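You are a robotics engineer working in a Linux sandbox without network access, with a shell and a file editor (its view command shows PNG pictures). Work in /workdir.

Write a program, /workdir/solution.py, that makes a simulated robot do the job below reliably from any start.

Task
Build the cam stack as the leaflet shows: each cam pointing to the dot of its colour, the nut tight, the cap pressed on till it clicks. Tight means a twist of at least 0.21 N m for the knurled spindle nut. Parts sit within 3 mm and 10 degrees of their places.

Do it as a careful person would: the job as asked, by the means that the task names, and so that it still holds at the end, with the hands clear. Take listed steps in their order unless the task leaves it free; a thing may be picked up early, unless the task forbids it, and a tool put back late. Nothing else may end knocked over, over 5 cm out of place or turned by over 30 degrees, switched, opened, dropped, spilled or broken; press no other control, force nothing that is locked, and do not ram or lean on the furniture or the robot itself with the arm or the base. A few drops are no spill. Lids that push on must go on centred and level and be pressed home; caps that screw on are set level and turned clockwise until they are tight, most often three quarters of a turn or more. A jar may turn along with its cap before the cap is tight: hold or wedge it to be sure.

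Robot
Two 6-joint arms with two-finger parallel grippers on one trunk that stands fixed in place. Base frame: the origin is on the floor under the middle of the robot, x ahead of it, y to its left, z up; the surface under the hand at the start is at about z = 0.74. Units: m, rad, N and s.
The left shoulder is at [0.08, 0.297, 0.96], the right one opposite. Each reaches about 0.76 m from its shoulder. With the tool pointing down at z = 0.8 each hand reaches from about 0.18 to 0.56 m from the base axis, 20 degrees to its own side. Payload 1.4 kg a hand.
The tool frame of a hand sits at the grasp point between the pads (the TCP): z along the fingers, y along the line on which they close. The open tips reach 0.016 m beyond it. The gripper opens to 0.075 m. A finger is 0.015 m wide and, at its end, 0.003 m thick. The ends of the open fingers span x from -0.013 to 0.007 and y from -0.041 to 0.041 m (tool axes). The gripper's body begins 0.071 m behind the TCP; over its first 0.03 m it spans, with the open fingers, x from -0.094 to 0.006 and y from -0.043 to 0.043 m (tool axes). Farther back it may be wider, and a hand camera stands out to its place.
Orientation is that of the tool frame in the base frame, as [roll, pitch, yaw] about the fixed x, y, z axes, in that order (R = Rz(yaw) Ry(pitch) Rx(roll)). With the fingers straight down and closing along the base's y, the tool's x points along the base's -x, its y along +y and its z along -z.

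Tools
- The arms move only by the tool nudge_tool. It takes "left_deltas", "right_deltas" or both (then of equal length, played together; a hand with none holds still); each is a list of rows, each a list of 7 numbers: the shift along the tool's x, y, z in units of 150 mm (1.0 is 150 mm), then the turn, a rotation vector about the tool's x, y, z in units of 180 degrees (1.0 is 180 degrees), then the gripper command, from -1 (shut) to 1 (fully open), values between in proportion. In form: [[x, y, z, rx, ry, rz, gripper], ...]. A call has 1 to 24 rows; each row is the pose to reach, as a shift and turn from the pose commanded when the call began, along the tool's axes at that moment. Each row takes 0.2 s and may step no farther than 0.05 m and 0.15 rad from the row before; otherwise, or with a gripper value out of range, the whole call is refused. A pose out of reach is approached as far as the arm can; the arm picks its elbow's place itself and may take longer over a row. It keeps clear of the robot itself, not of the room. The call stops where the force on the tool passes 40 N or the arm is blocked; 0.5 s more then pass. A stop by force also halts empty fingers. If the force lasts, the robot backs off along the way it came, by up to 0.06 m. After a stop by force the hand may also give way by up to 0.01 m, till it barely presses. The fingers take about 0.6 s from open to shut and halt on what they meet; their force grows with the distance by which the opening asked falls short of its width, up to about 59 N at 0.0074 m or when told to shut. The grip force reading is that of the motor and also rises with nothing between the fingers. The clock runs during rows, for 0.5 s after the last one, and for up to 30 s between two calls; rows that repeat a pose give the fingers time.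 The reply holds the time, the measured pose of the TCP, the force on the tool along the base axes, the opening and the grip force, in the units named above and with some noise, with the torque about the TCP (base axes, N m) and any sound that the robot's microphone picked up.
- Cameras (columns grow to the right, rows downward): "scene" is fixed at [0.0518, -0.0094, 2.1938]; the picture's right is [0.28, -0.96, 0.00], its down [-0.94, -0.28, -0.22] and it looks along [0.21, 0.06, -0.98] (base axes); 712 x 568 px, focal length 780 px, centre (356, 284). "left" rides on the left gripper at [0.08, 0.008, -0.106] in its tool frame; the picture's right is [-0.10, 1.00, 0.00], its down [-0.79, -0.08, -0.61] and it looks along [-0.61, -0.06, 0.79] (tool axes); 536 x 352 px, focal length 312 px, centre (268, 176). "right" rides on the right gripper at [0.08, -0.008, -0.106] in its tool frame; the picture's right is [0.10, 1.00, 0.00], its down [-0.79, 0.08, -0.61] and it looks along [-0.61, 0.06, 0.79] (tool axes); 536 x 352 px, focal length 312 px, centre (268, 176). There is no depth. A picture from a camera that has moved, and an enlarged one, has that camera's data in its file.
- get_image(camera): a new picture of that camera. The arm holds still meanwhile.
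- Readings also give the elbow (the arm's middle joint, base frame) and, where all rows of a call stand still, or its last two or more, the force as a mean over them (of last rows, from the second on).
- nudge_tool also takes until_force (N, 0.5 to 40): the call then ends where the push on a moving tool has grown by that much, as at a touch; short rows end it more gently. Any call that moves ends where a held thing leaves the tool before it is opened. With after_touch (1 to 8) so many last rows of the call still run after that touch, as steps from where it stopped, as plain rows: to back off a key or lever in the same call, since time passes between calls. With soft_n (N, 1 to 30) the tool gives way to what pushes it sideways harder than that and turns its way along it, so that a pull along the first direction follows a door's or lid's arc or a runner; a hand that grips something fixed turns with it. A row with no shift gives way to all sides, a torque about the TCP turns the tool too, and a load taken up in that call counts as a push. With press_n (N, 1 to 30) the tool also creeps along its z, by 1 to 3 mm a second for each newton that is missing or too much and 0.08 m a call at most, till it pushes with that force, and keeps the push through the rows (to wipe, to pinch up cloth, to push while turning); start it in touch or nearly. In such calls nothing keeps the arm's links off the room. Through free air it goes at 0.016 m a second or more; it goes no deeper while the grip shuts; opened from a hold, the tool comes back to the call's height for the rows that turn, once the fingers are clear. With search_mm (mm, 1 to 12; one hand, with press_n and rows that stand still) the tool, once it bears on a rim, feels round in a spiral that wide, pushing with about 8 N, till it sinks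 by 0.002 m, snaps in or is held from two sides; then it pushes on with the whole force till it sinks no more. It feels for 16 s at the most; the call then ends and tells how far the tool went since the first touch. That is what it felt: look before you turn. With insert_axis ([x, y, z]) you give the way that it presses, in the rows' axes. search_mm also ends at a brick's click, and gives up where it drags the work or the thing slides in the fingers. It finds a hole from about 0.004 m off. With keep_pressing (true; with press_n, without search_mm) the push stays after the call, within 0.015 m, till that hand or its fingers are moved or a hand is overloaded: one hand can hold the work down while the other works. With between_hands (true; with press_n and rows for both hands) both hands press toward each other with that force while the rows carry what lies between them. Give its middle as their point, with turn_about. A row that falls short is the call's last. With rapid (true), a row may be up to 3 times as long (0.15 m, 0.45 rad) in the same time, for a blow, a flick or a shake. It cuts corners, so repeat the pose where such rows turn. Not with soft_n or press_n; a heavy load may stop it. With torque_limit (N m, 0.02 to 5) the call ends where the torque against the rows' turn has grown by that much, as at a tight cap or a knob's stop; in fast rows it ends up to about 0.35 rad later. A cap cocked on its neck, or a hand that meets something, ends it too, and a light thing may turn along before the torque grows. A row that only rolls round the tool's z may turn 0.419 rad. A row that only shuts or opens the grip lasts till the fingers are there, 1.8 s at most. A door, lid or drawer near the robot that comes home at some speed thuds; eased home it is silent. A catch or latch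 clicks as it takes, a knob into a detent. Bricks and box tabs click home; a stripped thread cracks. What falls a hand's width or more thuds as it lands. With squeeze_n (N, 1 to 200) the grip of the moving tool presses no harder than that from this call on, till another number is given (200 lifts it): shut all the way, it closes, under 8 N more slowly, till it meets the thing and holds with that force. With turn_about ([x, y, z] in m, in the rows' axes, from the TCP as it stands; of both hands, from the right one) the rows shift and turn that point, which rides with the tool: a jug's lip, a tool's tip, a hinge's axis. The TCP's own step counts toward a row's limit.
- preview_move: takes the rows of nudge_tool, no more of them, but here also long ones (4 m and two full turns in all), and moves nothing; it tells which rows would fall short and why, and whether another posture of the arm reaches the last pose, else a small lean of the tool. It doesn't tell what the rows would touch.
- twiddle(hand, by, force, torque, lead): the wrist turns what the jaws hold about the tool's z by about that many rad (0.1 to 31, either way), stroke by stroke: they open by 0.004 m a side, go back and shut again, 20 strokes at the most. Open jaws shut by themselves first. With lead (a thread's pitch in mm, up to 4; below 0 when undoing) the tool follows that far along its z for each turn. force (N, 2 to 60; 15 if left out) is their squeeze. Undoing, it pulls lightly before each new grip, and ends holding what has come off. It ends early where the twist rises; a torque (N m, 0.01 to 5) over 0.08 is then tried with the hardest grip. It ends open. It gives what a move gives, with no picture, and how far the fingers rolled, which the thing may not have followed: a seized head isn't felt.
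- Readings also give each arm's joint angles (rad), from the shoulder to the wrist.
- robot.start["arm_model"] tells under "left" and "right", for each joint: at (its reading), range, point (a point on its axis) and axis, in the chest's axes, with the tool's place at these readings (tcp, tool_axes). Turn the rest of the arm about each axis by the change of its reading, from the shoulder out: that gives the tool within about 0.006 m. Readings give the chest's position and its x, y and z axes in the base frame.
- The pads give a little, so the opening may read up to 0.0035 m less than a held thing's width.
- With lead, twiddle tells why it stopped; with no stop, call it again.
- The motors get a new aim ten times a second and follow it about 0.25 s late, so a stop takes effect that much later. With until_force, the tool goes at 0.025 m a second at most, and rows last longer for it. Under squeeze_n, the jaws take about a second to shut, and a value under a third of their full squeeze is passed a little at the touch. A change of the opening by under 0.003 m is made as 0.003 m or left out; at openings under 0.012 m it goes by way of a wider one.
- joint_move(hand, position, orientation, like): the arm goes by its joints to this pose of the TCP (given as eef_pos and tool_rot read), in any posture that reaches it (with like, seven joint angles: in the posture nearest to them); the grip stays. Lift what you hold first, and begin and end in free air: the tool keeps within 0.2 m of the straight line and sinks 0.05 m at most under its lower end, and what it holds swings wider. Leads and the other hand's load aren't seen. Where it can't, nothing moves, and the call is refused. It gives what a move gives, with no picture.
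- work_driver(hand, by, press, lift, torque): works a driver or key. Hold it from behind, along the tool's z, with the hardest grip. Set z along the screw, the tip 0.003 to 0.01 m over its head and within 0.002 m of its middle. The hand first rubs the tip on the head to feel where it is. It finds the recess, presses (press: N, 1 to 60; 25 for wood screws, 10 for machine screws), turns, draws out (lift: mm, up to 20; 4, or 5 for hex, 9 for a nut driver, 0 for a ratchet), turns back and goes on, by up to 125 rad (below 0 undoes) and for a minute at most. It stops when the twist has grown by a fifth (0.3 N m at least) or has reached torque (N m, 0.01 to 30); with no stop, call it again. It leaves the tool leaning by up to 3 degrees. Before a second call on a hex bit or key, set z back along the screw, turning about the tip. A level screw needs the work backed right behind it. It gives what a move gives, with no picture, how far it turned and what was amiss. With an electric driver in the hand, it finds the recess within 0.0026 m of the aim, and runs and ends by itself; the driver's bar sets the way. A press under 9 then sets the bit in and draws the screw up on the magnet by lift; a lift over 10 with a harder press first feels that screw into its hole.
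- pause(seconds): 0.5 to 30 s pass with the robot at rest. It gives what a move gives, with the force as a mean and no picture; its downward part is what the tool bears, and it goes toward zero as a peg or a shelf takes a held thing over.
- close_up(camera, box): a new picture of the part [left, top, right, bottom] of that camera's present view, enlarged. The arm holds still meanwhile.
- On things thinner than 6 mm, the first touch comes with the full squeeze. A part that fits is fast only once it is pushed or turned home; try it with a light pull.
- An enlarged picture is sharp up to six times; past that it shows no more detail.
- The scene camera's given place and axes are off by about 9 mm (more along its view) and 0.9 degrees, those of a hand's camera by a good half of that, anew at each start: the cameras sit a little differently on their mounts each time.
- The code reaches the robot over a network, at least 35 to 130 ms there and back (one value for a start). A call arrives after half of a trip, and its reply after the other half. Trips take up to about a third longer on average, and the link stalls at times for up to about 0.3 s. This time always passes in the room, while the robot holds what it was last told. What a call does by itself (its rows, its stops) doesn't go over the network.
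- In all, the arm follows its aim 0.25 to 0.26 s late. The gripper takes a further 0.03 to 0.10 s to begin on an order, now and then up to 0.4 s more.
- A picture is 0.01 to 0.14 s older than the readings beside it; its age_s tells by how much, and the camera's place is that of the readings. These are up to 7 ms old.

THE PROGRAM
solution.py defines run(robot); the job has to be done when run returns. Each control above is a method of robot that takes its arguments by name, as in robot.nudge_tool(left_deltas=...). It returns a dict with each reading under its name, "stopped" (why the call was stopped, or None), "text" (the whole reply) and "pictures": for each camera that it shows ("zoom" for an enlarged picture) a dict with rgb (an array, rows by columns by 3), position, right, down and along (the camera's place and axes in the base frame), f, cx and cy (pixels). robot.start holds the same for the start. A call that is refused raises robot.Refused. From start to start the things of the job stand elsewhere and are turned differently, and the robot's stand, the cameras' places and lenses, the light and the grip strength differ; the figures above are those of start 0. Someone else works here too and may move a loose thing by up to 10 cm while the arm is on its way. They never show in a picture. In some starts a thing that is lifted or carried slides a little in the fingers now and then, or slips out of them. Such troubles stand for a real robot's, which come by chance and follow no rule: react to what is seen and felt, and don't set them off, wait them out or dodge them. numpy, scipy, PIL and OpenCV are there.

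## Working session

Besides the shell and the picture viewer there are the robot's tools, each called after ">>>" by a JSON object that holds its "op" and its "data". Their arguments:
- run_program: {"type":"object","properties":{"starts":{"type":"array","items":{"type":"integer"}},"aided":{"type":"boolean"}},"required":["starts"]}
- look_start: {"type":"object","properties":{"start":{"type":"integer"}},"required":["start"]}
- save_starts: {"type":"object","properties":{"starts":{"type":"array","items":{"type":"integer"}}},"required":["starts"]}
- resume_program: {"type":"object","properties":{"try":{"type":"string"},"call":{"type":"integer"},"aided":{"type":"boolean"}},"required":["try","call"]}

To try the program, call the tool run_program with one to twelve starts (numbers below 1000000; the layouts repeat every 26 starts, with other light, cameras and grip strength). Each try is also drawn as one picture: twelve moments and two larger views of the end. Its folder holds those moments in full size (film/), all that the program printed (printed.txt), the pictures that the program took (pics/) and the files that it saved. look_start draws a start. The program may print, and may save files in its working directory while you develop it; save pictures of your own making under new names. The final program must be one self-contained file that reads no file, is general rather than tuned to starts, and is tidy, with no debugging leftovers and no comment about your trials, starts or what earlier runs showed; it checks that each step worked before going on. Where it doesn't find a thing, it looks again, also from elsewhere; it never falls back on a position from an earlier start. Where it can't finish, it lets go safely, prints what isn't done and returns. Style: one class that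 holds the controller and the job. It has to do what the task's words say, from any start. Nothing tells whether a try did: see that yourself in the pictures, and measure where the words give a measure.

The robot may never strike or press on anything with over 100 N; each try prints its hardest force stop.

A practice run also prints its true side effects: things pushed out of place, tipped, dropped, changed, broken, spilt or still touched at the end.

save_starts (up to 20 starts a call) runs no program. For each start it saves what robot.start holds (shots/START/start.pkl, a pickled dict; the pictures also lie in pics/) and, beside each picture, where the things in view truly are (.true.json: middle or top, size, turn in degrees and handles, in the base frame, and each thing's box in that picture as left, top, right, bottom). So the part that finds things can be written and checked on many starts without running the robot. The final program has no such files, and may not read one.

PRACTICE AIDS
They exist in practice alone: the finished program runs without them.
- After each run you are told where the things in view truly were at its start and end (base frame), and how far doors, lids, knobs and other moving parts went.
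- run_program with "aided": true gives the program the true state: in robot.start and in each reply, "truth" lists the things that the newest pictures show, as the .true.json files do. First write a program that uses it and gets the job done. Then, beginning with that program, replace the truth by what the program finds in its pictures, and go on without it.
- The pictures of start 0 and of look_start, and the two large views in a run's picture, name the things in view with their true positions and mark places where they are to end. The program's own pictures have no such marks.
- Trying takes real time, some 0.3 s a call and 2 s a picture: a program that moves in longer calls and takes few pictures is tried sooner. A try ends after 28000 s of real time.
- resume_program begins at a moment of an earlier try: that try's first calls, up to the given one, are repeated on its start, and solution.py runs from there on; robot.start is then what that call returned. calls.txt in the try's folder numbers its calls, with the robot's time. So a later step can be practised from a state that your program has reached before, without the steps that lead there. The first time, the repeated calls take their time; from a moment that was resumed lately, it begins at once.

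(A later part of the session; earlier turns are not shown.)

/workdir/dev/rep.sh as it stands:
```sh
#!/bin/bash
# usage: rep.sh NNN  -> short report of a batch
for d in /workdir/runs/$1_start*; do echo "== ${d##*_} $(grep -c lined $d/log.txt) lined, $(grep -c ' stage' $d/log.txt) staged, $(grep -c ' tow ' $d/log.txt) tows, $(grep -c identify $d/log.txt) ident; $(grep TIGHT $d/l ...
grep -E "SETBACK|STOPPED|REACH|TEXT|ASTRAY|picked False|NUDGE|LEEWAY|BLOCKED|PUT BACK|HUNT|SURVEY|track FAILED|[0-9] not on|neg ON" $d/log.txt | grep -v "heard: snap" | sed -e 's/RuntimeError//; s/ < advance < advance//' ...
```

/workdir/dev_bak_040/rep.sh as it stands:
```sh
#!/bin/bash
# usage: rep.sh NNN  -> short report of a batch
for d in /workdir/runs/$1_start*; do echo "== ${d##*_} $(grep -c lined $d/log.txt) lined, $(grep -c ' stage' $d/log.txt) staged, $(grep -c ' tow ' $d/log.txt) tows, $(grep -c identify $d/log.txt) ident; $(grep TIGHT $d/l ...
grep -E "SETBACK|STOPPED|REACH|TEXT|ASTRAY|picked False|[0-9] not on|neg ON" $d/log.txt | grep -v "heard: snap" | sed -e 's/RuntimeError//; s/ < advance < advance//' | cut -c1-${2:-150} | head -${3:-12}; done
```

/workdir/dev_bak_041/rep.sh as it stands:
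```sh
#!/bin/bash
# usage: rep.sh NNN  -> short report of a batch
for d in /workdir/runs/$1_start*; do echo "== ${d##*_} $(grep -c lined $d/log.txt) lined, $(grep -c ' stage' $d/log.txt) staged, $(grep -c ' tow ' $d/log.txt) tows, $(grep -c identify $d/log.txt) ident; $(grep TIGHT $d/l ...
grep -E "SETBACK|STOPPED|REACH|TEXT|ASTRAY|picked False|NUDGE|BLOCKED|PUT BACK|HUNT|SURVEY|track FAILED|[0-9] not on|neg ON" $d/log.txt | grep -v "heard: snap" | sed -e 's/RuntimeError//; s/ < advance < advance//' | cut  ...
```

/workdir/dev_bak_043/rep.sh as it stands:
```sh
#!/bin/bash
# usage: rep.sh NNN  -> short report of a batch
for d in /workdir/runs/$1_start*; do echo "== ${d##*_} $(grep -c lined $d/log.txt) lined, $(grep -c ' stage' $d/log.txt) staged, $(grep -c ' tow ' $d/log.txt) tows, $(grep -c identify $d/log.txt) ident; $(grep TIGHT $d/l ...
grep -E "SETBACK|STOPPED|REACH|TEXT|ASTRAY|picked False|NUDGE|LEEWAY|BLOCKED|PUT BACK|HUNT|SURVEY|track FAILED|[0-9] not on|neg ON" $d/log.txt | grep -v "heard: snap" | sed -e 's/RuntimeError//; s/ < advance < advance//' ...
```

>>> {"op": "run_program", "data": {"starts": [130,140,131,132,133,134,135,136,138,142,143,144]}}

```text
start 130: the program ran to its end; ended at 1330 s after 704 calls; force stops 0; side effects: none; picture: runs/044_start130/film.png
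truly, at the start (base frame, m): spindle stand middle [0.532, 0.128, 0.826], turned -39.0 degrees; red cam middle [0.519, 0.431, 0.762], turned -90.0 degrees; brass spacer ring middle [0.368, -0.114, 0.762], turned 31.0 degrees; white cam middle [0.343, 0.338, 0.744], turned 44.0 degrees; brass spacer ring middle [0.426, -0.152, 0.762], turned 98.0 degrees; green cam middle [0.368, 0.223, 0.744], turned 9.0 degrees; brass spacer ring middle [0.334, -0.204, 0.762], turned 134.0 degrees; yellow cam middle [0.53, 0.257, 0.755], turned -175.0 degrees; brass spacer ring middle [0.467, -0.022, 0.744], turned -74.0 degrees; blue cam middle [0.487, 0.541, 0.755], turned -110.0 degrees; brass spacer ring middle [0.334, -0.314, 0.744], turned -176.0 degrees; orange cam middle [0.323, 0.446, 0.744], turned 97.0 degrees; bronze bearing sleeve middle [0.489, -0.248, 0.765], turned 55.0 degrees; knurled spindle nut middle [0.467, -0.206, 0.765], turned -92.0 degrees; black spindle cap middle [0.39, -0.32, 0.751], turned 126.0 degrees; black parts board middle [0.47, 0.392, 0.749], turned -85.0 degrees
truly, at the end (base frame, m): spindle stand middle [0.367, 0.041, 0.826], turned -44.0 degrees; red cam middle [0.366, 0.035, 0.768], turned -104.0 degrees; green cam middle [0.362, 0.046, 0.804], turned 135.0 degrees; yellow cam middle [0.372, 0.037, 0.822], turned -44.0 degrees; blue cam middle [0.361, 0.039, 0.84], turned -165.0 degrees; orange cam middle [0.369, 0.047, 0.858], turned 72.0 degrees; bronze bearing sleeve middle [0.367, 0.041, 0.885], turned 170.0 degrees; knurled spindle nut middle [0.367, 0.041, 0.87], turned -75.0 degrees; black spindle cap middle [0.367, 0.041, 0.907], turned -98.0 degrees; black parts board middle [0.47, 0.392, 0.749], turned -85.0 degrees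; black parts board middle [0.428, -0.174, 0.749], turned -92.0 degrees; duster middle [0.621, -0.434, 0.757], its own corners [[0.685, -0.503, 0.741], [0.721, -0.427, 0.749], [0.531, -0.388, 0.741], [0.56, -0.526, 0.741]], 27% lying open
Setback: the yellow slipped out.
Setback: the left arm was stopped on its way.
The cam stack is built.
stacked 14 real 2108

start 140: the program ran to its end; ended at 1162 s after 603 calls; force stops 0; side effects: none; picture: runs/044_start140/film.png
truly, at the start (base frame, m): spindle stand middle [0.548, -0.084, 0.826], turned -68.0 degrees; red cam middle [0.558, 0.256, 0.762], turned 70.0 degrees; brass spacer ring middle [0.508, -0.268, 0.762], turned -1.0 degrees; white cam middle [0.413, 0.112, 0.755], turned -170.0 degrees; brass spacer ring middle [0.495, -0.482, 0.752], turned -171.0 degrees; green cam middle [0.485, 0.202, 0.762], turned -149.0 degrees; brass spacer ring middle [0.493, -0.406, 0.762], turned 84.0 degrees; yellow cam middle [0.562, 0.166, 0.762], turned 19.0 degrees; brass spacer ring middle [0.581, -0.266, 0.762], turned 170.0 degrees; blue cam middle [0.561, 0.341, 0.762], turned 44.0 degrees; brass spacer ring middle [0.423, -0.336, 0.762], turned -3.0 degrees; orange cam middle [0.387, 0.276, 0.744], turned -94.0 degrees; bronze bearing sleeve middle [0.369, -0.347, 0.747], turned 9.0 degrees; knurled spindle nut middle [0.544, -0.372, 0.765], turned -93.0 degrees; black spindle cap middle [0.426, -0.425, 0.769], turned 59.0 degrees; black parts board middle [0.506, -0.339, 0.749], turned -93.0 degrees
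truly, at the end (base frame, m): spindle stand middle [0.369, -0.006, 0.826], turned -70.0 degrees; red cam middle [0.365, -0.011, 0.768], turned -129.0 degrees; brass spacer ring middle [0.369, -0.006, 0.777], turned 51.0 degrees; white cam middle [0.375, -0.007, 0.786], turned -10.0 degrees; green cam middle [0.366, 0.0, 0.804], turned 110.0 degrees; yellow cam middle [0.371, -0.012, 0.822], turned -74.0 degrees; blue cam middle [0.363, -0.004, 0.84], turned 167.0 degrees; brass spacer ring middle [0.369, -0.006, 0.795], turned -24.0 degrees; orange cam middle [0.373, -0.001, 0.858], turned 45.0 degrees; bronze bearing sleeve middle [0.369, -0.006, 0.885], turned 17.0 degrees; knurled spindle nut middle [0.369, -0.006, 0.87], turned -80.0 degrees; black spindle cap middle [0.369, -0.006, 0.907], turned 120.0 degrees; black parts board middle [0.506, -0.339, 0.749], turned -93.0 degrees; black parts board middle [0.51, 0.25, 0.749], turned -90.0 degrees
The cam stack is built.
stacked 14 real 1904

start 131: the program ran to its end; ended at 1298 s after 726 calls; force stops 0; side effects: none; picture: runs/044_start131/film.png
truly, at the start (base frame, m): spindle stand middle [0.573, 0.028, 0.826], turned 112.0 degrees; red cam middle [0.549, 0.348, 0.762], turned -11.0 degrees; brass spacer ring middle [0.481, -0.15, 0.744], turned 80.0 degrees; white cam middle [0.443, 0.113, 0.744], turned 157.0 degrees; brass spacer ring middle [0.433, -0.432, 0.752], turned -8.0 degrees; green cam middle [0.37, 0.173, 0.744], turned -139.0 degrees; brass spacer ring middle [0.569, -0.276, 0.762], turned 157.0 degrees; yellow cam middle [0.542, 0.17, 0.762], turned -13.0 degrees; brass spacer ring middle [0.547, -0.151, 0.744], turned -113.0 degrees; blue cam middle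 [0.404, 0.398, 0.754], turned 163.0 degrees; brass spacer ring middle [0.416, -0.307, 0.752], turned 90.0 degrees; orange cam middle [0.421, 0.322, 0.762], turned 1.0 degrees; bronze bearing sleeve middle [0.373, -0.42, 0.747], turned 160.0 degrees; knurled spindle nut middle [0.565, -0.329, 0.765], turned -93.0 degrees; black spindle cap middle [0.522, -0.499, 0.751], turned -51.0 degrees; black parts board middle [0.501, 0.258, 0.749], turned -91.0 degrees
truly, at the end (base frame, m): spindle stand middle [0.364, -0.003, 0.826], turned 106.0 degrees; red cam middle [0.369, 0.002, 0.768], turned 46.0 degrees; white cam middle [0.358, -0.001, 0.786], turned 166.0 degrees; green cam middle [0.366, -0.009, 0.804], turned -74.0 degrees; yellow cam middle [0.363, 0.003, 0.822], turned 105.0 degrees; blue cam middle [0.37, -0.005, 0.84], turned -18.0 degrees; orange cam middle [0.359, -0.007, 0.858], turned -139.0 degrees; bronze bearing sleeve middle [0.364, -0.003, 0.885], turned -124.0 degrees; knurled spindle nut middle [0.364, -0.003, 0.87], turned -76.0 degrees; black spindle cap middle [0.364, -0.003, 0.907], turned 23.0 degrees; black parts board middle [0.527, -0.296, 0.749], turned -93.0 degrees; black parts board middle [0.501, 0.258, 0.749], turned -91.0 degrees
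The cam stack is built.
stacked 14 real 2064

start 132: the program ran to its end; ended at 1095 s after 595 calls; force stops 0; side effects: none; picture: runs/044_start132/film.png
truly, at the start (base frame, m): spindle stand middle [0.522, -0.063, 0.826], turned 38.0 degrees; red cam middle [0.557, 0.272, 0.762], turned 67.0 degrees; brass spacer ring middle [0.484, -0.288, 0.762], turned -171.0 degrees; white cam middle [0.408, 0.18, 0.762], turned -167.0 degrees; green cam middle [0.394, 0.367, 0.752], turned -113.0 degrees; brass spacer ring middle [0.326, -0.293, 0.744], turned 130.0 degrees; yellow cam middle [0.557, 0.182, 0.762], turned 16.0 degrees; brass spacer ring middle [0.485, -0.192, 0.744], turned 10.0 degrees; blue cam middle [0.518, 0.417, 0.754], turned -54.0 degrees; brass spacer ring middle [0.41, -0.294, 0.762], turned 114.0 degrees; orange cam middle [0.485, 0.231, 0.762], turned 113.0 degrees; bronze bearing sleeve middle [0.492, -0.48, 0.747], turned 55.0 degrees; knurled spindle nut middle [0.475, -0.366, 0.765], turned -95.0 degrees; black spindle cap middle [0.416, -0.35, 0.769], turned 81.0 degrees; black parts board middle [0.508, 0.268, 0.749], turned -92.0 degrees; black parts board middle [0.438, -0.331, 0.749], turned -95.0 degrees
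truly, at the end (base frame, m): spindle stand middle [0.356, 0.012, 0.826], turned 33.0 degrees; red cam middle [0.361, 0.009, 0.768], turned -27.0 degrees; brass spacer ring middle [0.356, 0.012, 0.831], turned -117.0 degrees; white cam middle [0.355, 0.018, 0.786], turned 93.0 degrees; brass spacer ring middle [0.356, 0.012, 0.849], turned -32.0 degrees; green cam middle [0.35, 0.008, 0.804], turned -147.0 degrees; brass spacer ring middle [0.355, 0.012, 0.795], turned -180.0 degrees; yellow cam middle [0.361, 0.015, 0.822], turned 32.0 degrees; brass spacer ring middle [0.355, 0.012, 0.777], turned -60.0 degrees; blue cam middle [0.355, 0.005, 0.84], turned -91.0 degrees; brass spacer ring middle [0.356, 0.012, 0.813], turned 106.0 degrees; orange cam middle [0.35, 0.015, 0.858], turned 147.0 degrees; bronze bearing sleeve middle [0.356, 0.012, 0.885], turned -167.0 degrees; knurled spindle nut middle [0.356, 0.012, 0.87], turned -150.0 degrees; black spindle cap middle [0.356, 0.012, 0.907], turned 138.0 degrees; black parts board middle [0.438, -0.331, 0.749], turned -95.0 degrees
The cam stack is built.
stacked 14 real 1691

start 133: the program ran to its end; ended at 1122 s after 613 calls; force stops 0; side effects: none; picture: runs/044_start133/film.png
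truly, at the start (base frame, m): spindle stand middle [0.47, 0.017, 0.826], turned 66.0 degrees; red cam middle [0.513, 0.27, 0.762], turned 61.0 degrees; brass spacer ring middle [0.382, -0.261, 0.762], turned -90.0 degrees; white cam middle [0.434, 0.171, 0.762], turned -10.0 degrees; brass spacer ring middle [0.462, -0.275, 0.762], turned 90.0 degrees; green cam middle [0.332, 0.241, 0.744], turned -50.0 degrees; brass spacer ring middle [0.371, -0.484, 0.744], turned 62.0 degrees; yellow cam middle [0.503, 0.18, 0.762], turned 10.0 degrees; brass spacer ring middle [0.533, -0.108, 0.744], turned 149.0 degrees; blue cam middle [0.477, 0.419, 0.754], turned -68.0 degrees; brass spacer ring middle [0.335, -0.412, 0.744], turned 86.0 degrees; orange cam middle [0.356, 0.353, 0.744], turned 47.0 degrees; bronze bearing sleeve middle [0.475, -0.403, 0.765], turned -154.0 degrees; knurled spindle nut middle [0.507, -0.346, 0.765], turned -93.0 degrees; black spindle cap middle [0.446, -0.346, 0.769], turned 137.0 degrees; black parts board middle [0.464, 0.271, 0.749], turned -99.0 degrees
truly, at the end (base frame, m): spindle stand middle [0.371, -0.009, 0.826], turned 39.0 degrees; white cam middle [0.37, -0.003, 0.786], turned 99.0 degrees; green cam middle [0.366, -0.013, 0.804], turned -141.0 degrees; yellow cam middle [0.376, -0.005, 0.822], turned 37.0 degrees; blue cam middle [0.371, -0.015, 0.84], turned -85.0 degrees; orange cam middle [0.365, -0.006, 0.858], turned 153.0 degrees; bronze bearing sleeve middle [0.371, -0.009, 0.885], turned -69.0 degrees; knurled spindle nut middle [0.371, -0.009, 0.87], turned -170.0 degrees; black spindle cap middle [0.371, -0.009, 0.907], turned 178.0 degrees; black parts board middle [0.464, 0.271, 0.749], turned -99.0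 degrees; black parts board middle [0.469, -0.313, 0.749], turned -93.0 degrees
The cam stack is built.
stacked 14 real 1846

start 134: the program ran to its end; ended at 1134 s after 598 calls; force stops 0; side effects: none; picture: runs/044_start134/film.png
truly, at the start (base frame, m): spindle stand middle [0.469, -0.002, 0.826], turned -152.0 degrees; red cam middle [0.458, 0.256, 0.762], turned 70.0 degrees; brass spacer ring middle [0.344, -0.222, 0.762], turned -86.0 degrees; white cam middle [0.333, 0.098, 0.744], turned -15.0 degrees; brass spacer ring middle [0.368, -0.472, 0.744], turned -3.0 degrees; green cam middle [0.274, 0.23, 0.744], turned 52.0 degrees; brass spacer ring middle [0.296, -0.42, 0.762], turned -149.0 degrees; yellow cam middle [0.462, 0.166, 0.762], turned 19.0 degrees; brass spacer ring middle [0.559, -0.211, 0.744], turned 135.0 degrees; blue cam middle [0.461, 0.341, 0.762], turned 44.0 degrees; brass spacer ring middle [0.454, -0.442, 0.762], turned -42.0 degrees; orange cam middle [0.287, 0.324, 0.753], turned 8.0 degrees; bronze bearing sleeve middle [0.324, -0.358, 0.765], turned 20.0 degrees; knurled spindle nut middle [0.429, -0.347, 0.765], turned -90.0 degrees; black spindle cap middle [0.424, -0.498, 0.751], turned -59.0 degrees; black parts board middle [0.41, 0.25, 0.749], turned -90.0 degrees
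truly, at the end (base frame, m): spindle stand middle [0.37, -0.018, 0.826], turned -164.0 degrees; red cam middle [0.365, -0.014, 0.768], turned 136.0 degrees; white cam middle [0.368, -0.024, 0.786], turned -103.0 degrees; green cam middle [0.376, -0.016, 0.804], turned 16.0 degrees; yellow cam middle [0.364, -0.02, 0.822], turned -165.0 degrees; blue cam middle [0.372, -0.012, 0.84], turned 73.0 degrees; orange cam middle [0.374, -0.023, 0.858], turned -49.0 degrees; bronze bearing sleeve middle [0.37, -0.018, 0.885], turned 73.0 degrees; knurled spindle nut middle [0.37, -0.018, 0.87], turned -74.0 degrees; black spindle cap middle [0.37, -0.018, 0.907], turned 13.0 degrees; black parts board middle [0.389, -0.316, 0.749], turned -90.0 degrees; black parts board middle [0.41, 0.25, 0.749], turned -90.0 degrees; duster middle [0.571, -0.584, 0.757], its own corners [[0.635, -0.653, 0.741], [0.671, -0.577, 0.749], [0.481, -0.538, 0.741], [0.51, -0.676, 0.741]], 27% lying open
The cam stack is built.
stacked 14 real 1891

start 135: the program ran to its end; ended at 1180 s after 611 calls; force stops 0; side effects: none; picture: runs/044_start135/film.png
truly, at the start (base frame, m): spindle stand middle [0.437, 0.07, 0.826], turned -87.0 degrees; red cam middle [0.506, 0.337, 0.762], turned 65.0 degrees; brass spacer ring middle [0.441, -0.167, 0.762], turned -45.0 degrees; white cam middle [0.384, 0.19, 0.754], turned 81.0 degrees; brass spacer ring middle [0.366, -0.343, 0.762], turned -118.0 degrees; green cam middle [0.418, 0.472, 0.76], turned -142.0 degrees; brass spacer ring middle [0.338, -0.175, 0.744], turned 148.0 degrees; yellow cam middle [0.498, 0.207, 0.762], turned 177.0 degrees; brass spacer ring middle [0.589, -0.093, 0.744], turned 90.0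 degrees; blue cam middle [0.515, 0.421, 0.762], turned 40.0 degrees; brass spacer ring middle [0.433, -0.264, 0.762], turned -101.0 degrees; orange cam middle [0.37, 0.336, 0.762], turned 145.0 degrees; bronze bearing sleeve middle [0.328, -0.257, 0.747], turned -87.0 degrees; knurled spindle nut middle [0.495, -0.247, 0.765], turned -90.0 degrees; black spindle cap middle [0.478, -0.408, 0.751], turned 24.0 degrees; black parts board middle [0.457, 0.335, 0.749], turned -94.0 degrees
truly, at the end (base frame, m): spindle stand middle [0.371, 0.013, 0.826], turned -105.0 degrees; red cam middle [0.365, 0.012, 0.768], turned -165.0 degrees; white cam middle [0.375, 0.009, 0.786], turned -45.0 degrees; green cam middle [0.372, 0.02, 0.804], turned 75.0 degrees; yellow cam middle [0.369, 0.007, 0.822], turned -106.0 degrees; blue cam middle [0.366, 0.018, 0.84], turned 131.0 degrees; orange cam middle [0.377, 0.015, 0.858], turned 10.0 degrees; bronze bearing sleeve middle [0.371, 0.014, 0.885], turned -64.0 degrees; knurled spindle nut middle [0.371, 0.013, 0.87], turned -84.0 degrees; black spindle cap middle [0.371, 0.013, 0.907], turned 92.0 degrees; black parts board middle [0.457, 0.334, 0.749], turned -94.0 degrees; black parts board middle [0.456, -0.216, 0.749], turned -90.0 degrees; duster middle [0.621, -0.484, 0.757], its own corners [[0.685, -0.554, 0.741], [0.721, -0.477, 0.749], [0.53, -0.439, 0.741], [0.559, -0.576, 0.741]], 27% lying open
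The cam stack is built.
stacked 14 real 1921

start 136: the program ran to its end; ended at 1087 s after 592 calls; force stops 0; side effects: none; picture: runs/044_start136/film.png
truly, at the start (base frame, m): spindle stand middle [0.522, -0.103, 0.826], turned 68.0 degrees; red cam middle [0.553, 0.272, 0.762], turned 72.0 degrees; brass spacer ring middle [0.457, -0.216, 0.762], turned -137.0 degrees; white cam middle [0.486, 0.198, 0.762], turned 138.0 degrees; brass spacer ring middle [0.374, -0.286, 0.744], turned -106.0 degrees; green cam middle [0.414, 0.179, 0.762], turned -120.0 degrees; brass spacer ring middle [0.402, -0.469, 0.744], turned 73.0 degrees; yellow cam middle [0.561, 0.182, 0.762], turned 21.0 degrees; brass spacer ring middle [0.627, -0.244, 0.744], turned 94.0 degrees; blue cam middle [0.551, 0.356, 0.762], turned 47.0 degrees; brass spacer ring middle [0.427, -0.421, 0.762], turned -36.0 degrees; orange cam middle [0.373, 0.313, 0.744], turned 59.0 degrees; bronze bearing sleeve middle [0.452, -0.367, 0.765], turned 9.0 degrees; knurled spindle nut middle [0.55, -0.351, 0.765], turned -90.0 degrees; black spindle cap middle [0.518, -0.434, 0.769], turned -146.0 degrees; black parts board middle [0.51, -0.32, 0.749], turned -90.0 degrees
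truly, at the end (base frame, m): spindle stand middle [0.366, 0.012, 0.826], turned 59.0 degrees; red cam middle [0.373, 0.011, 0.768], turned -2.0 degrees; white cam middle [0.363, 0.017, 0.786], turned 119.0 degrees; green cam middle [0.363, 0.006, 0.804], turned -121.0 degrees; yellow cam middle [0.369, 0.017, 0.822], turned 58.0 degrees; blue cam middle [0.369, 0.006, 0.84], turned -65.0 degrees; orange cam middle [0.36, 0.012, 0.858], turned 173.0 degrees; bronze bearing sleeve middle [0.366, 0.012, 0.885], turned -1.0 degrees; knurled spindle nut middle [0.366, 0.012, 0.87], turned -73.0 degrees; black spindle cap middle [0.366, 0.012, 0.907], turned -96.0 degrees; black parts board middle [0.51, -0.32, 0.749], turned -90.0 degrees; black parts board middle [0.505, 0.263, 0.749], turned -87.0 degrees
The cam stack is built.
stacked 14 real 1820

start 138: the program ran to its end; ended at 1273 s after 640 calls; force stops 0; side effects: none; picture: runs/044_start138/film.png
truly, at the start (base frame, m): spindle stand middle [0.588, -0.061, 0.826], turned 49.0 degrees; red cam middle [0.554, 0.279, 0.762], turned 72.0 degrees; brass spacer ring middle [0.468, -0.198, 0.744], turned 155.0 degrees; white cam middle [0.392, 0.385, 0.754], turned -112.0 degrees; brass spacer ring middle [0.371, -0.31, 0.744], turned -68.0 degrees; green cam middle [0.391, 0.224, 0.754], turned -153.0 degrees; brass spacer ring middle [0.471, -0.507, 0.744], turned 69.0 degrees; yellow cam middle [0.561, 0.19, 0.762], turned 21.0 degrees; brass spacer ring middle [0.564, -0.197, 0.752], turned -1.0 degrees; blue cam middle [0.523, 0.417, 0.752], turned 27.0 degrees; brass spacer ring middle [0.409, -0.387, 0.744], turned 105.0 degrees; orange cam middle [0.486, 0.141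, 0.762], turned 20.0 degrees; bronze bearing sleeve middle [0.518, -0.43, 0.765], turned 100.0 degrees; knurled spindle nut middle [0.564, -0.375, 0.765], turned -90.0 degrees; black spindle cap middle [0.458, -0.45, 0.769], turned 27.0 degrees; black parts board middle [0.506, 0.271, 0.749], turned -88.0 degrees
truly, at the end (base frame, m): spindle stand middle [0.379, 0.0, 0.826], turned 50.0 degrees; red cam middle [0.385, -0.001, 0.768], turned -11.0 degrees; white cam middle [0.377, 0.006, 0.786], turned 106.0 degrees; green cam middle [0.375, -0.005, 0.804], turned -131.0 degrees; yellow cam middle [0.383, 0.005, 0.822], turned 49.0 degrees; blue cam middle [0.381, -0.006, 0.84], turned -73.0 degrees; orange cam middle [0.373, 0.002, 0.858], turned 165.0 degrees; bronze bearing sleeve middle [0.379, 0.0, 0.885], turned 123.0 degrees; knurled spindle nut middle [0.379, 0.0, 0.87], turned -58.0 degrees; black spindle cap middle [0.379, 0.0, 0.907], turned 79.0 degrees; black parts board middle [0.524, -0.343, 0.749], turned -90.0 degrees; black parts board middle [0.506, 0.271, 0.749], turned -88.0 degrees
The cam stack is built.
stacked 14 real 2013

start 142: the program ran to its end; ended at 1191 s after 649 calls; force stops 0; side effects: none; picture: runs/044_start142/film.png
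truly, at the start (base frame, m): spindle stand middle [0.503, -0.018, 0.826], turned 15.0 degrees; red cam middle [0.558, 0.306, 0.762], turned 70.0 degrees; brass spacer ring middle [0.494, -0.186, 0.762], turned -44.0 degrees; white cam middle [0.373, 0.18, 0.744], turned -19.0 degrees; brass spacer ring middle [0.436, -0.456, 0.744], turned 111.0 degrees; green cam middle [0.482, 0.275, 0.762], turned 59.0 degrees; brass spacer ring middle [0.424, -0.395, 0.762], turned -150.0 degrees; yellow cam middle [0.562, 0.216, 0.762], turned 19.0 degrees; brass spacer ring middle [0.57, -0.161, 0.762], turned 25.0 degrees; blue cam middle [0.556, 0.438, 0.758], turned 121.0 degrees; brass spacer ring middle [0.488, -0.431, 0.744], turned -133.0 degrees; orange cam middle [0.378, 0.353, 0.744], turned -63.0 degrees; bronze bearing sleeve middle [0.531, -0.453, 0.747], turned -31.0 degrees; knurled spindle nut middle [0.536, -0.283, 0.765], turned -83.0 degrees; black spindle cap middle [0.482, -0.32, 0.769], turned 7.0 degrees; black parts board middle [0.51, 0.3, 0.749], turned -90.0 degrees
truly, at the end (base frame, m): spindle stand middle [0.395, 0.013, 0.826], turned 8.0 degrees; red cam middle [0.399, 0.008, 0.768], turned -52.0 degrees; green cam middle [0.388, 0.012, 0.804], turned -172.0 degrees; yellow cam middle [0.401, 0.014, 0.822], turned 8.0 degrees; blue cam middle [0.392, 0.007, 0.84], turned -114.0 degrees; orange cam middle [0.391, 0.018, 0.858], turned 123.0 degrees; bronze bearing sleeve middle [0.394, 0.013, 0.885], turned 91.0 degrees; knurled spindle nut middle [0.395, 0.013, 0.87], turned -159.0 degrees; black spindle cap middle [0.395, 0.013, 0.907], turned 54.0 degrees; black parts board middle [0.493, -0.257, 0.749], turned -83.0 degrees; black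 parts board middle [0.51, 0.3, 0.749], turned -90.0 degrees
The cam stack is built.
stacked 14 real 1874

start 143: the program ran to its end; ended at 1141 s after 622 calls; force stops 0; side effects: none; picture: runs/044_start143/film.png
truly, at the start (base frame, m): spindle stand middle [0.45, -0.004, 0.826], turned -124.0 degrees; red cam middle [0.587, 0.15, 0.744], turned -157.0 degrees; brass spacer ring middle [0.463, -0.284, 0.762], turned 96.0 degrees; white cam middle [0.465, 0.141, 0.762], turned -34.0 degrees; brass spacer ring middle [0.317, -0.418, 0.744], turned 48.0 degrees; green cam middle [0.449, 0.378, 0.762], turned -68.0 degrees; brass spacer ring middle [0.506, -0.424, 0.762], turned -97.0 degrees; yellow cam middle [0.545, 0.288, 0.762], turned 42.0 degrees; brass spacer ring middle [0.542, -0.152, 0.744], turned -124.0 degrees; blue cam middle [0.52, 0.36, 0.762], turned -141.0 degrees; brass spacer ring middle [0.46, -0.445, 0.762], turned -107.0 degrees; orange cam middle [0.322, 0.313, 0.744], turned -157.0 degrees; bronze bearing sleeve middle [0.456, -0.39, 0.765], turned -112.0 degrees; knurled spindle nut middle [0.502, -0.369, 0.765], turned -94.0 degrees; black spindle cap middle [0.382, -0.306, 0.769], turned 61.0 degrees; black parts board middle [0.465, -0.335, 0.749], turned -94.0 degrees
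truly, at the end (base frame, m): spindle stand middle [0.365, 0.007, 0.826], turned -122.0 degrees; red cam middle [0.359, 0.007, 0.768], turned 178.0 degrees; brass spacer ring middle [0.365, 0.007, 0.795], turned 86.0 degrees; white cam middle [0.368, 0.001, 0.786], turned -62.0 degrees; brass spacer ring middle [0.365, 0.007, 0.813], turned 88.0 degrees; green cam middle [0.369, 0.013, 0.804], turned 58.0 degrees; brass spacer ring middle [0.365, 0.007, 0.831], turned -33.0 degrees; yellow cam middle [0.362, 0.001, 0.822], turned -122.0 degrees; brass spacer ring middle [0.365, 0.007, 0.777], turned -118.0 degrees; blue cam middle [0.363, 0.013, 0.84], turned 116.0 degrees; brass spacer ring middle [0.365, 0.007, 0.849], turned -27.0 degrees; orange cam middle [0.372, 0.007, 0.858], turned -5.0 degrees; bronze bearing sleeve middle [0.365, 0.007, 0.885], turned -10.0 degrees; knurled spindle nut middle [0.365, 0.007, 0.87], turned -51.0 degrees; black spindle cap middle [0.365, 0.007, 0.907], turned 102.0 degrees; black parts board middle [0.465, -0.335, 0.749], turned -94.0 degrees
The cam stack is built.
stacked 14 real 1817

start 144: the program ran to its end; ended at 1207 s after 666 calls; force stops 0; side effects: none; picture: runs/044_start144/film.png
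truly, at the start (base frame, m): spindle stand middle [0.548, 0.104, 0.826], turned -163.0 degrees; red cam middle [0.515, 0.361, 0.762], turned 67.0 degrees; brass spacer ring middle [0.508, -0.026, 0.762], turned 161.0 degrees; white cam middle [0.348, 0.443, 0.744], turned 37.0 degrees; brass spacer ring middle [0.4, -0.085, 0.752], turned -126.0 degrees; green cam middle [0.373, 0.33, 0.762], turned 111.0 degrees; brass spacer ring middle [0.518, -0.123, 0.762], turned 146.0 degrees; yellow cam middle [0.514, 0.271, 0.762], turned 16.0 degrees; brass spacer ring middle [0.574, -0.055, 0.762], turned 13.0 degrees; blue cam middle [0.516, 0.429, 0.762], turned 10.0 degrees; brass spacer ring middle [0.337, -0.235, 0.752], turned 123.0 degrees; orange cam middle [0.42, 0.246, 0.762], turned 139.0 degrees; bronze bearing sleeve middle [0.426, -0.36, 0.747], turned 104.0 degrees; knurled spindle nut middle [0.511, -0.2, 0.765], turned -116.0 degrees; black spindle cap middle [0.447, -0.223, 0.769], turned -105.0 degrees; black parts board middle [0.466, 0.358, 0.749], turned -93.0 degrees
truly, at the end (base frame, m): spindle stand middle [0.37, 0.043, 0.826], turned -179.0 degrees; red cam middle [0.367, 0.048, 0.768], turned 121.0 degrees; white cam middle [0.367, 0.037, 0.786], turned -119.0 degrees; green cam middle [0.376, 0.043, 0.804], turned -2.0 degrees; yellow cam middle [0.363, 0.043, 0.822], turned -179.0 degrees; blue cam middle [0.373, 0.048, 0.84], turned 59.0 degrees; orange cam middle [0.373, 0.037, 0.858], turned -62.0 degrees; bronze bearing sleeve middle [0.37, 0.043, 0.885], turned 134.0 degrees; knurled spindle nut middle [0.37, 0.043, 0.87], turned -108.0 degrees; black spindle cap middle [0.37, 0.043, 0.907], turned -51.0 degrees; black parts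 board middle [0.466, 0.358, 0.749], turned -93.0 degrees; duster middle [0.621, -0.434, 0.757], its own corners [[0.685, -0.504, 0.741], [0.721, -0.427, 0.749], [0.53, -0.389, 0.741], [0.559, -0.526, 0.741]], 27% lying open; black parts board middle [0.489, -0.155, 0.749], turned -116.0 degrees
Setback: a straight move leaves the reach of the right arm.
The cam stack is built.
stacked 14 real 1921
```

```bash
cd /workdir/dev; ./rep.sh 044 170 10
```

```text
== start130 27 lined, 4 staged, 1 tows, 22 ident; TIGHTENED 0.32 idle 0.10 left lean 3 
  STOPPED 297 stopped in row 6 (left hand): the held thing left the tool; the commanded pose is now the measured one
 297 SETBACK ('the yellow slipped out') measure_held < lift < lift < pick < pick < fetch
  STOPPED 316 stopped in row 5 (left hand): the held thing left the tool; the commanded pose is now the measured one
 316   ASTRAY 14 [ 12.2 -11.7 -11.1 -19.8  48.5   6.8] ['time: 593.9', "left joints allow a turn about the tool's z of: [2.269, -1.92]", 'stopped in row 5 (left hand): th
 316 SETBACK ('the left arm was stopped on its way') travel < stage < stage < deliver
== start131 25 lined, 2 staged, 1 tows, 29 ident; TIGHTENED 0.32 idle 0.10 right lean 3 
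 128  NUDGE cam left cost 0.5 tilt -0 [452.4  98.6 744.5] [ -4.4 -38.6   0. ]
 383  NUDGE cam left cost 1.5 tilt -0 [421.4 388.1 756.5] [-13.4  35.9   0. ]
 403  NUDGE cam left cost 1.4 tilt -0 [423.7 388.6 756.4] [-15.7  35.4   0. ]
 423  picked False width 21.0 
 476 PUT BACK
 476  picked False width 36.5 
== start132 26 lined, 0 staged, 1 tows, 15 ident; TIGHTENED 0.33 idle 0.10 right lean 3 
== start133 25 lined, 0 staged, 2 tows, 16 ident; TIGHTENED 0.35 idle 0.11 left lean 3 
  60    track FAILED
 387  NUDGE cam left cost 0.4 tilt -0 [333.6 360.4 744.5] [-37.6   7.6   0. ]
== start134 25 lined, 1 staged, 1 tows, 19 ident; TIGHTENED 0.33 idle 0.11 right lean 3 
 119  NUDGE cam left cost 0.4 tilt -0 [326.  103.1 744.5] [-14.  -31.1   0. ]
 243 HUNT yellow
== start135 25 lined, 1 staged, 1 tows, 16 ident; TIGHTENED 0.34 idle 0.11 left lean 3 
== start136 25 lined, 0 staged, 1 tows, 14 ident; TIGHTENED 0.37 idle 0.10 right lean 3 
== start138 25 lined, 1 staged, 1 tows, 24 ident; TIGHTENED 0.32 idle 0.10 left lean 3 
== start140 25 lined, 1 staged, 1 tows, 19 ident; TIGHTENED 0.32 idle 0.10 left lean 3 
 377  NUDGE cam left cost 0.6 tilt -0 [375.8 294.1 744.5] [-35.8 -14.1   0. ]
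== start142 26 lined, 0 staged, 1 tows, 19 ident; TIGHTENED 0.32 idle 0.12 left lean 3 
 330  picked False width 47.7 
== start143 26 lined, 0 staged, 1 tows, 16 ident; TIGHTENED 0.34 idle 0.09 left lean 3 
  65  NUDGE cam left cost 1.5 tilt 30 [593.6 147.2 744.5] [-13.6 -35.2   0. ]
== start144 26 lined, 2 staged, 1 tows, 17 ident; TIGHTENED 0.33 idle 0.10 left lean 0 
 642 SETBACK ('a straight move leaves the reach of the right arm') glide < line_up < line_up < slip_over < place < place < deliver
```

```bash
cd /workdir/runs; awk '$1>=272 && $1<=372' 044_start130/log.txt | grep -v "learn" | cut -c1-170 | head -70; echo ======; awk '$1>=618 && $1<=666' 044_start144/log.txt | cut -c1-170 | head -60
```

```text
 274   lined 6 [0.4 0.4 -0.8|0.6 -0.0 -2.7]
 275   slid to 117.0 [-1.8 1.9 2.0|0.5 0.1 0.4] F 2.1
 276   slid to 99.3 [-0.1 -0.3 1.4|0.5 0.2 -0.3] F 1.0
 282 ON SPINDLE ring 0.79 [-0.4 -0.2 0.3|0.1 -0.1 0.1]
 282 DONE ring t 523
 282 neg not on spindle yellow 0.11 [-0.1 0.1 0.9|-0.1 0.1 -0.1]
 285   identify cam 0.74 ring 0.44 sleeve 0.40 nut 0.30 cap 0.00 [-7.   5.6  1.2] tilt 92
 287   identify cam 0.81 ring 0.46 sleeve 0.36 nut 0.36 cap 0.00 [-3.3  2.2  2. ] tilt 90
 289   identify cam 0.82 ring 0.47 sleeve 0.41 nut 0.40 cap 0.00 [-2.6 -0.6 -0.3] tilt 91
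 290  pick cam left  cost 5.2 tilt 23 span 9 elbow 1.70 [512.4 260.2 758. ]
 292    refit cam 0.72 [-1.8 -0.2 0.2|-1.3 -3.0 -2.5]
 294   eased [-0.8 -1.6 -1.0|0.1 0.1 -0.1]
 295   centred [0.3 0.3 -0.0|0.4 -0.2 0.1]
 296   shut 8.1 pad [506.8 260.  769.8] F [-2.2, 1.0, -0.2]
 296   gripped [ 1.9  0.3 23. ]
 297 SETBACK RuntimeError('the yellow slipped out') measure_held < lift < lift < pick < pick < fetch < advance < advance
 307   identify cam 0.74 ring 0.45 sleeve 0.25 nut 0.30 cap 0.00 [-0.8 -2.1  2. ] tilt 93
 308  pick cam left  cost 5.0 tilt 34 span 9 elbow 2.05 [488.5 248.  758.2]
 310    refit cam 0.82 [2.1 1.9 -2.0|-1.1 -1.7 -2.2]
 313   eased [0.3 -0.2 0.8|-0.2 -0.3 0.1]
 313   centred [0.4 -0.2 0.8|-0.2 -0.3 0.1]
 314   shut 8.1 pad [484.6 249.  769.2] F [-5.9, 0.1, 2.8]
 314   gripped [ 2.4  0.1 23.3]
 315  picked True width 8.1 [ 2.4  0.  23.3]
 315  stage
 316   ASTRAY 14 [ 12.2 -11.7 -11.1 -19.8  48.5   6.8] ['time: 593.9', "left joints allow a turn about the tool's z of: [2.269, -1.92]", 'stopped in row 5 (left hand): th
 316 SETBACK RuntimeError('the left arm was stopped on its way') travel < stage < stage < deliver < advance < advance
 326   identify cam 0.67 ring 0.25 sleeve 0.26 nut 0.27 cap 0.00 [ 0.3 -4.9 -0.8] tilt 1
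 327  pick cam left  cost 5.3 tilt -0 span 36 elbow 1.03 [482.2 152.4 744.5]
 329    refit cam 0.82 [-0.6 0.9 0.6|0.1 -0.4 0.1]
 331   eased [1.7 -0.1 1.0|-0.2 -0.4 0.1]
 333   centred [-0.3 0.4 -0.3|-0.0 -0.0 0.9]
 334   shut 34.4 pad [480.9 154.1 746.9] F [-1.8, 0.9, 1.8]
 334   gripped [ 0.1 -0.6 13.2]
 336    refit cam 0.75 [-1.0 0.1 1.7|-0.0 -0.3 0.7]
 336  picked True width 34.4 [ 1.1 -0.1 11.5]
 336  stage
 345   identify cam 0.71 ring 0.38 sleeve 0.21 nut 0.28 cap 0.00 [-0.9 -0.5  0.8] tilt 2
 346  pick cam left  cost 1.7 tilt -0 span 36 elbow 2.31 [320.3 179.6 744.5]
 348    refit cam 0.80 [-0.3 0.6 -1.3|0.7 0.3 -0.4]
 351   eased [-0.6 0.9 -0.7|-0.0 -0.2 0.1]
 351   centred [-0.5 0.9 -0.7|-0.0 -0.2 0.1]
 352   shut 34.7 pad [320.1 180.7 746.4] F [-0.1, -1.4, 3.4]
 352   gripped [ 2.1 -0.6 12.7]
 354    refit cam 0.78 [0.0 -0.7 0.2|0.5 -0.1 0.3]
 354  picked True width 34.7 [ 2.8 -0.1 12.5]
 354  place yellow left slant -1 [ 2.8 -0.1 12.5]
 357    refit cam 0.74 [0.2 -0.4 -0.1|-0.4 -0.2 -0.4]
 359   lined 3 [0.1 0.7 1.2|1.1 0.6 0.1]
 360   slid to 167.5 [0.1 0.3 -2.6|0.2 0.2 -0.0] F 2.5
 361   slid to 131.0 [-0.5 1.1 0.5|0.2 -0.0 0.0] F 2.4
 362    refit cam 0.63 [0.0 -0.2 -0.4|0.2 0.5 -1.0]
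 364   lined 3 [0.1 0.3 0.7|0.7 -0.3 0.6]
 365   slid to 117.0 [1.4 -0.1 0.8|-0.4 -0.2 0.2] F 2.8
 366   slid to 103.0 [0.1 -1.7 0.4|0.0 0.2 -0.1] F 3.0
 372 ON SPINDLE yellow 0.84 [0.6 0.2 -1.5|-0.2 0.1 0.5]
 372 DONE yellow t 704
 372 neg not on spindle ring 0.19 [0.0 0.3 -0.5|0.1 -0.0 0.0]
======
 618   centred [0.7 -0.2 -0.6|0.2 -0.3 -0.0]
 619   shut 28.6 pad [ 434.6 -224.6  768.9] F [-0.6, 0.8, -0.5]
 619   gripped [ 3.5 -0.7 10.3]
 621    refit cap 0.45 [3.4 0.1 -1.0|0.4 -7.9 -0.7]
 621  picked True width 28.6 [ 0.5  0.1 12. ]
 621  stage
 629   identify cam 0.24 ring 0.40 sleeve 0.30 nut 0.50 cap 0.65 [-0.3 -0.6  0.5] tilt 3
 629    learn right table 0.77/1.00 [0.0 0.0 -0.9|0.0 0.0 0.0] 
 630  pick cap right  cost 0.8 tilt 16 span 30 elbow 2.33 [ 344.8 -392.9  750.9]
 632    refit cap 0.48 [-0.1 0.3 -2.5|-2.3 -0.3 0.1]
 632    learn right table 0.48/1.00 [0.0 0.0 -2.4|0.0 0.0 0.0] 
 635   eased [-2.7 -1.3 -0.6|-0.0 0.6 -0.1]
 636   centred [-0.3 0.1 0.2|0.3 -0.0 0.1]
 637   shut 28.6 pad [ 347.4 -393.   752.3] F [-1.7, 0.9, 0.3]
 637   gripped [ 3.  -0.6 11.7]
 639    refit cap 0.39 [2.1 -0.8 0.3|-3.2 -8.9 -0.9]
 639  picked True width 28.6 [ 0.7  0.1 12.1]
 639  place cap right slant 7 [ 0.7  0.1 12.1]
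 642    refit cap 0.43 [0.3 0.1 -0.6|1.5 -5.4 -0.1]
 642    learn right stand 0.71/0.53 [-0.0 0.6 0.2|0.1 0.1 -0.1] 
 642 SETBACK RuntimeError('a straight move leaves the reach of the right arm') glide < line_up < line_up < slip_over < place < place < deliver < advance < advance
 647    learn right stand 0.77/0.86 [0.6 0.7 0.0|0.1 0.1 -0.0] 
 648    refit cap 0.59 [0.6 0.8 0.1|-11.0 8.9 -3.1]
 648  place cap right slant 15 [-0.4  0.2 12.9]
 650    refit cap 0.69 [0.1 0.1 -0.1|-0.2 0.6 -0.8]
 650    learn right stand 0.73/0.48 [2.4 -0.5 0.3|0.3 -0.1 -0.3] 
 653   lined 4 [0.1 0.7 -0.6|0.1 0.0 -1.4]
 654   slid to 174.0 [-0.1 0.6 -2.3|0.1 0.1 0.2] F 2.1
 655   slid to 167.0 [0.5 0.4 2.2|0.1 0.0 -0.2] F 5.1
 662 DONE cap t 1199
```

```bash
cd /workdir/runs; ls 044_start130/d029* 044_start130/d028* 044_start130/d030* 044_start130/d031* 044_start130/d032* 044_start130/d033* | xargs -n1 basename | tr '\n' ' '
```

```text
d0281_stand.jpg d0282_seat.jpg d0285_ident.jpg d0287_ident.jpg d0289_ident.jpg d0292_refit.jpg d0301_stand.jpg d0307_ident.jpg d0310_refit.jpg d0320_stand.jpg d0326_ident.jpg d0329_refit.jpg d0336_refit.jpg 
```

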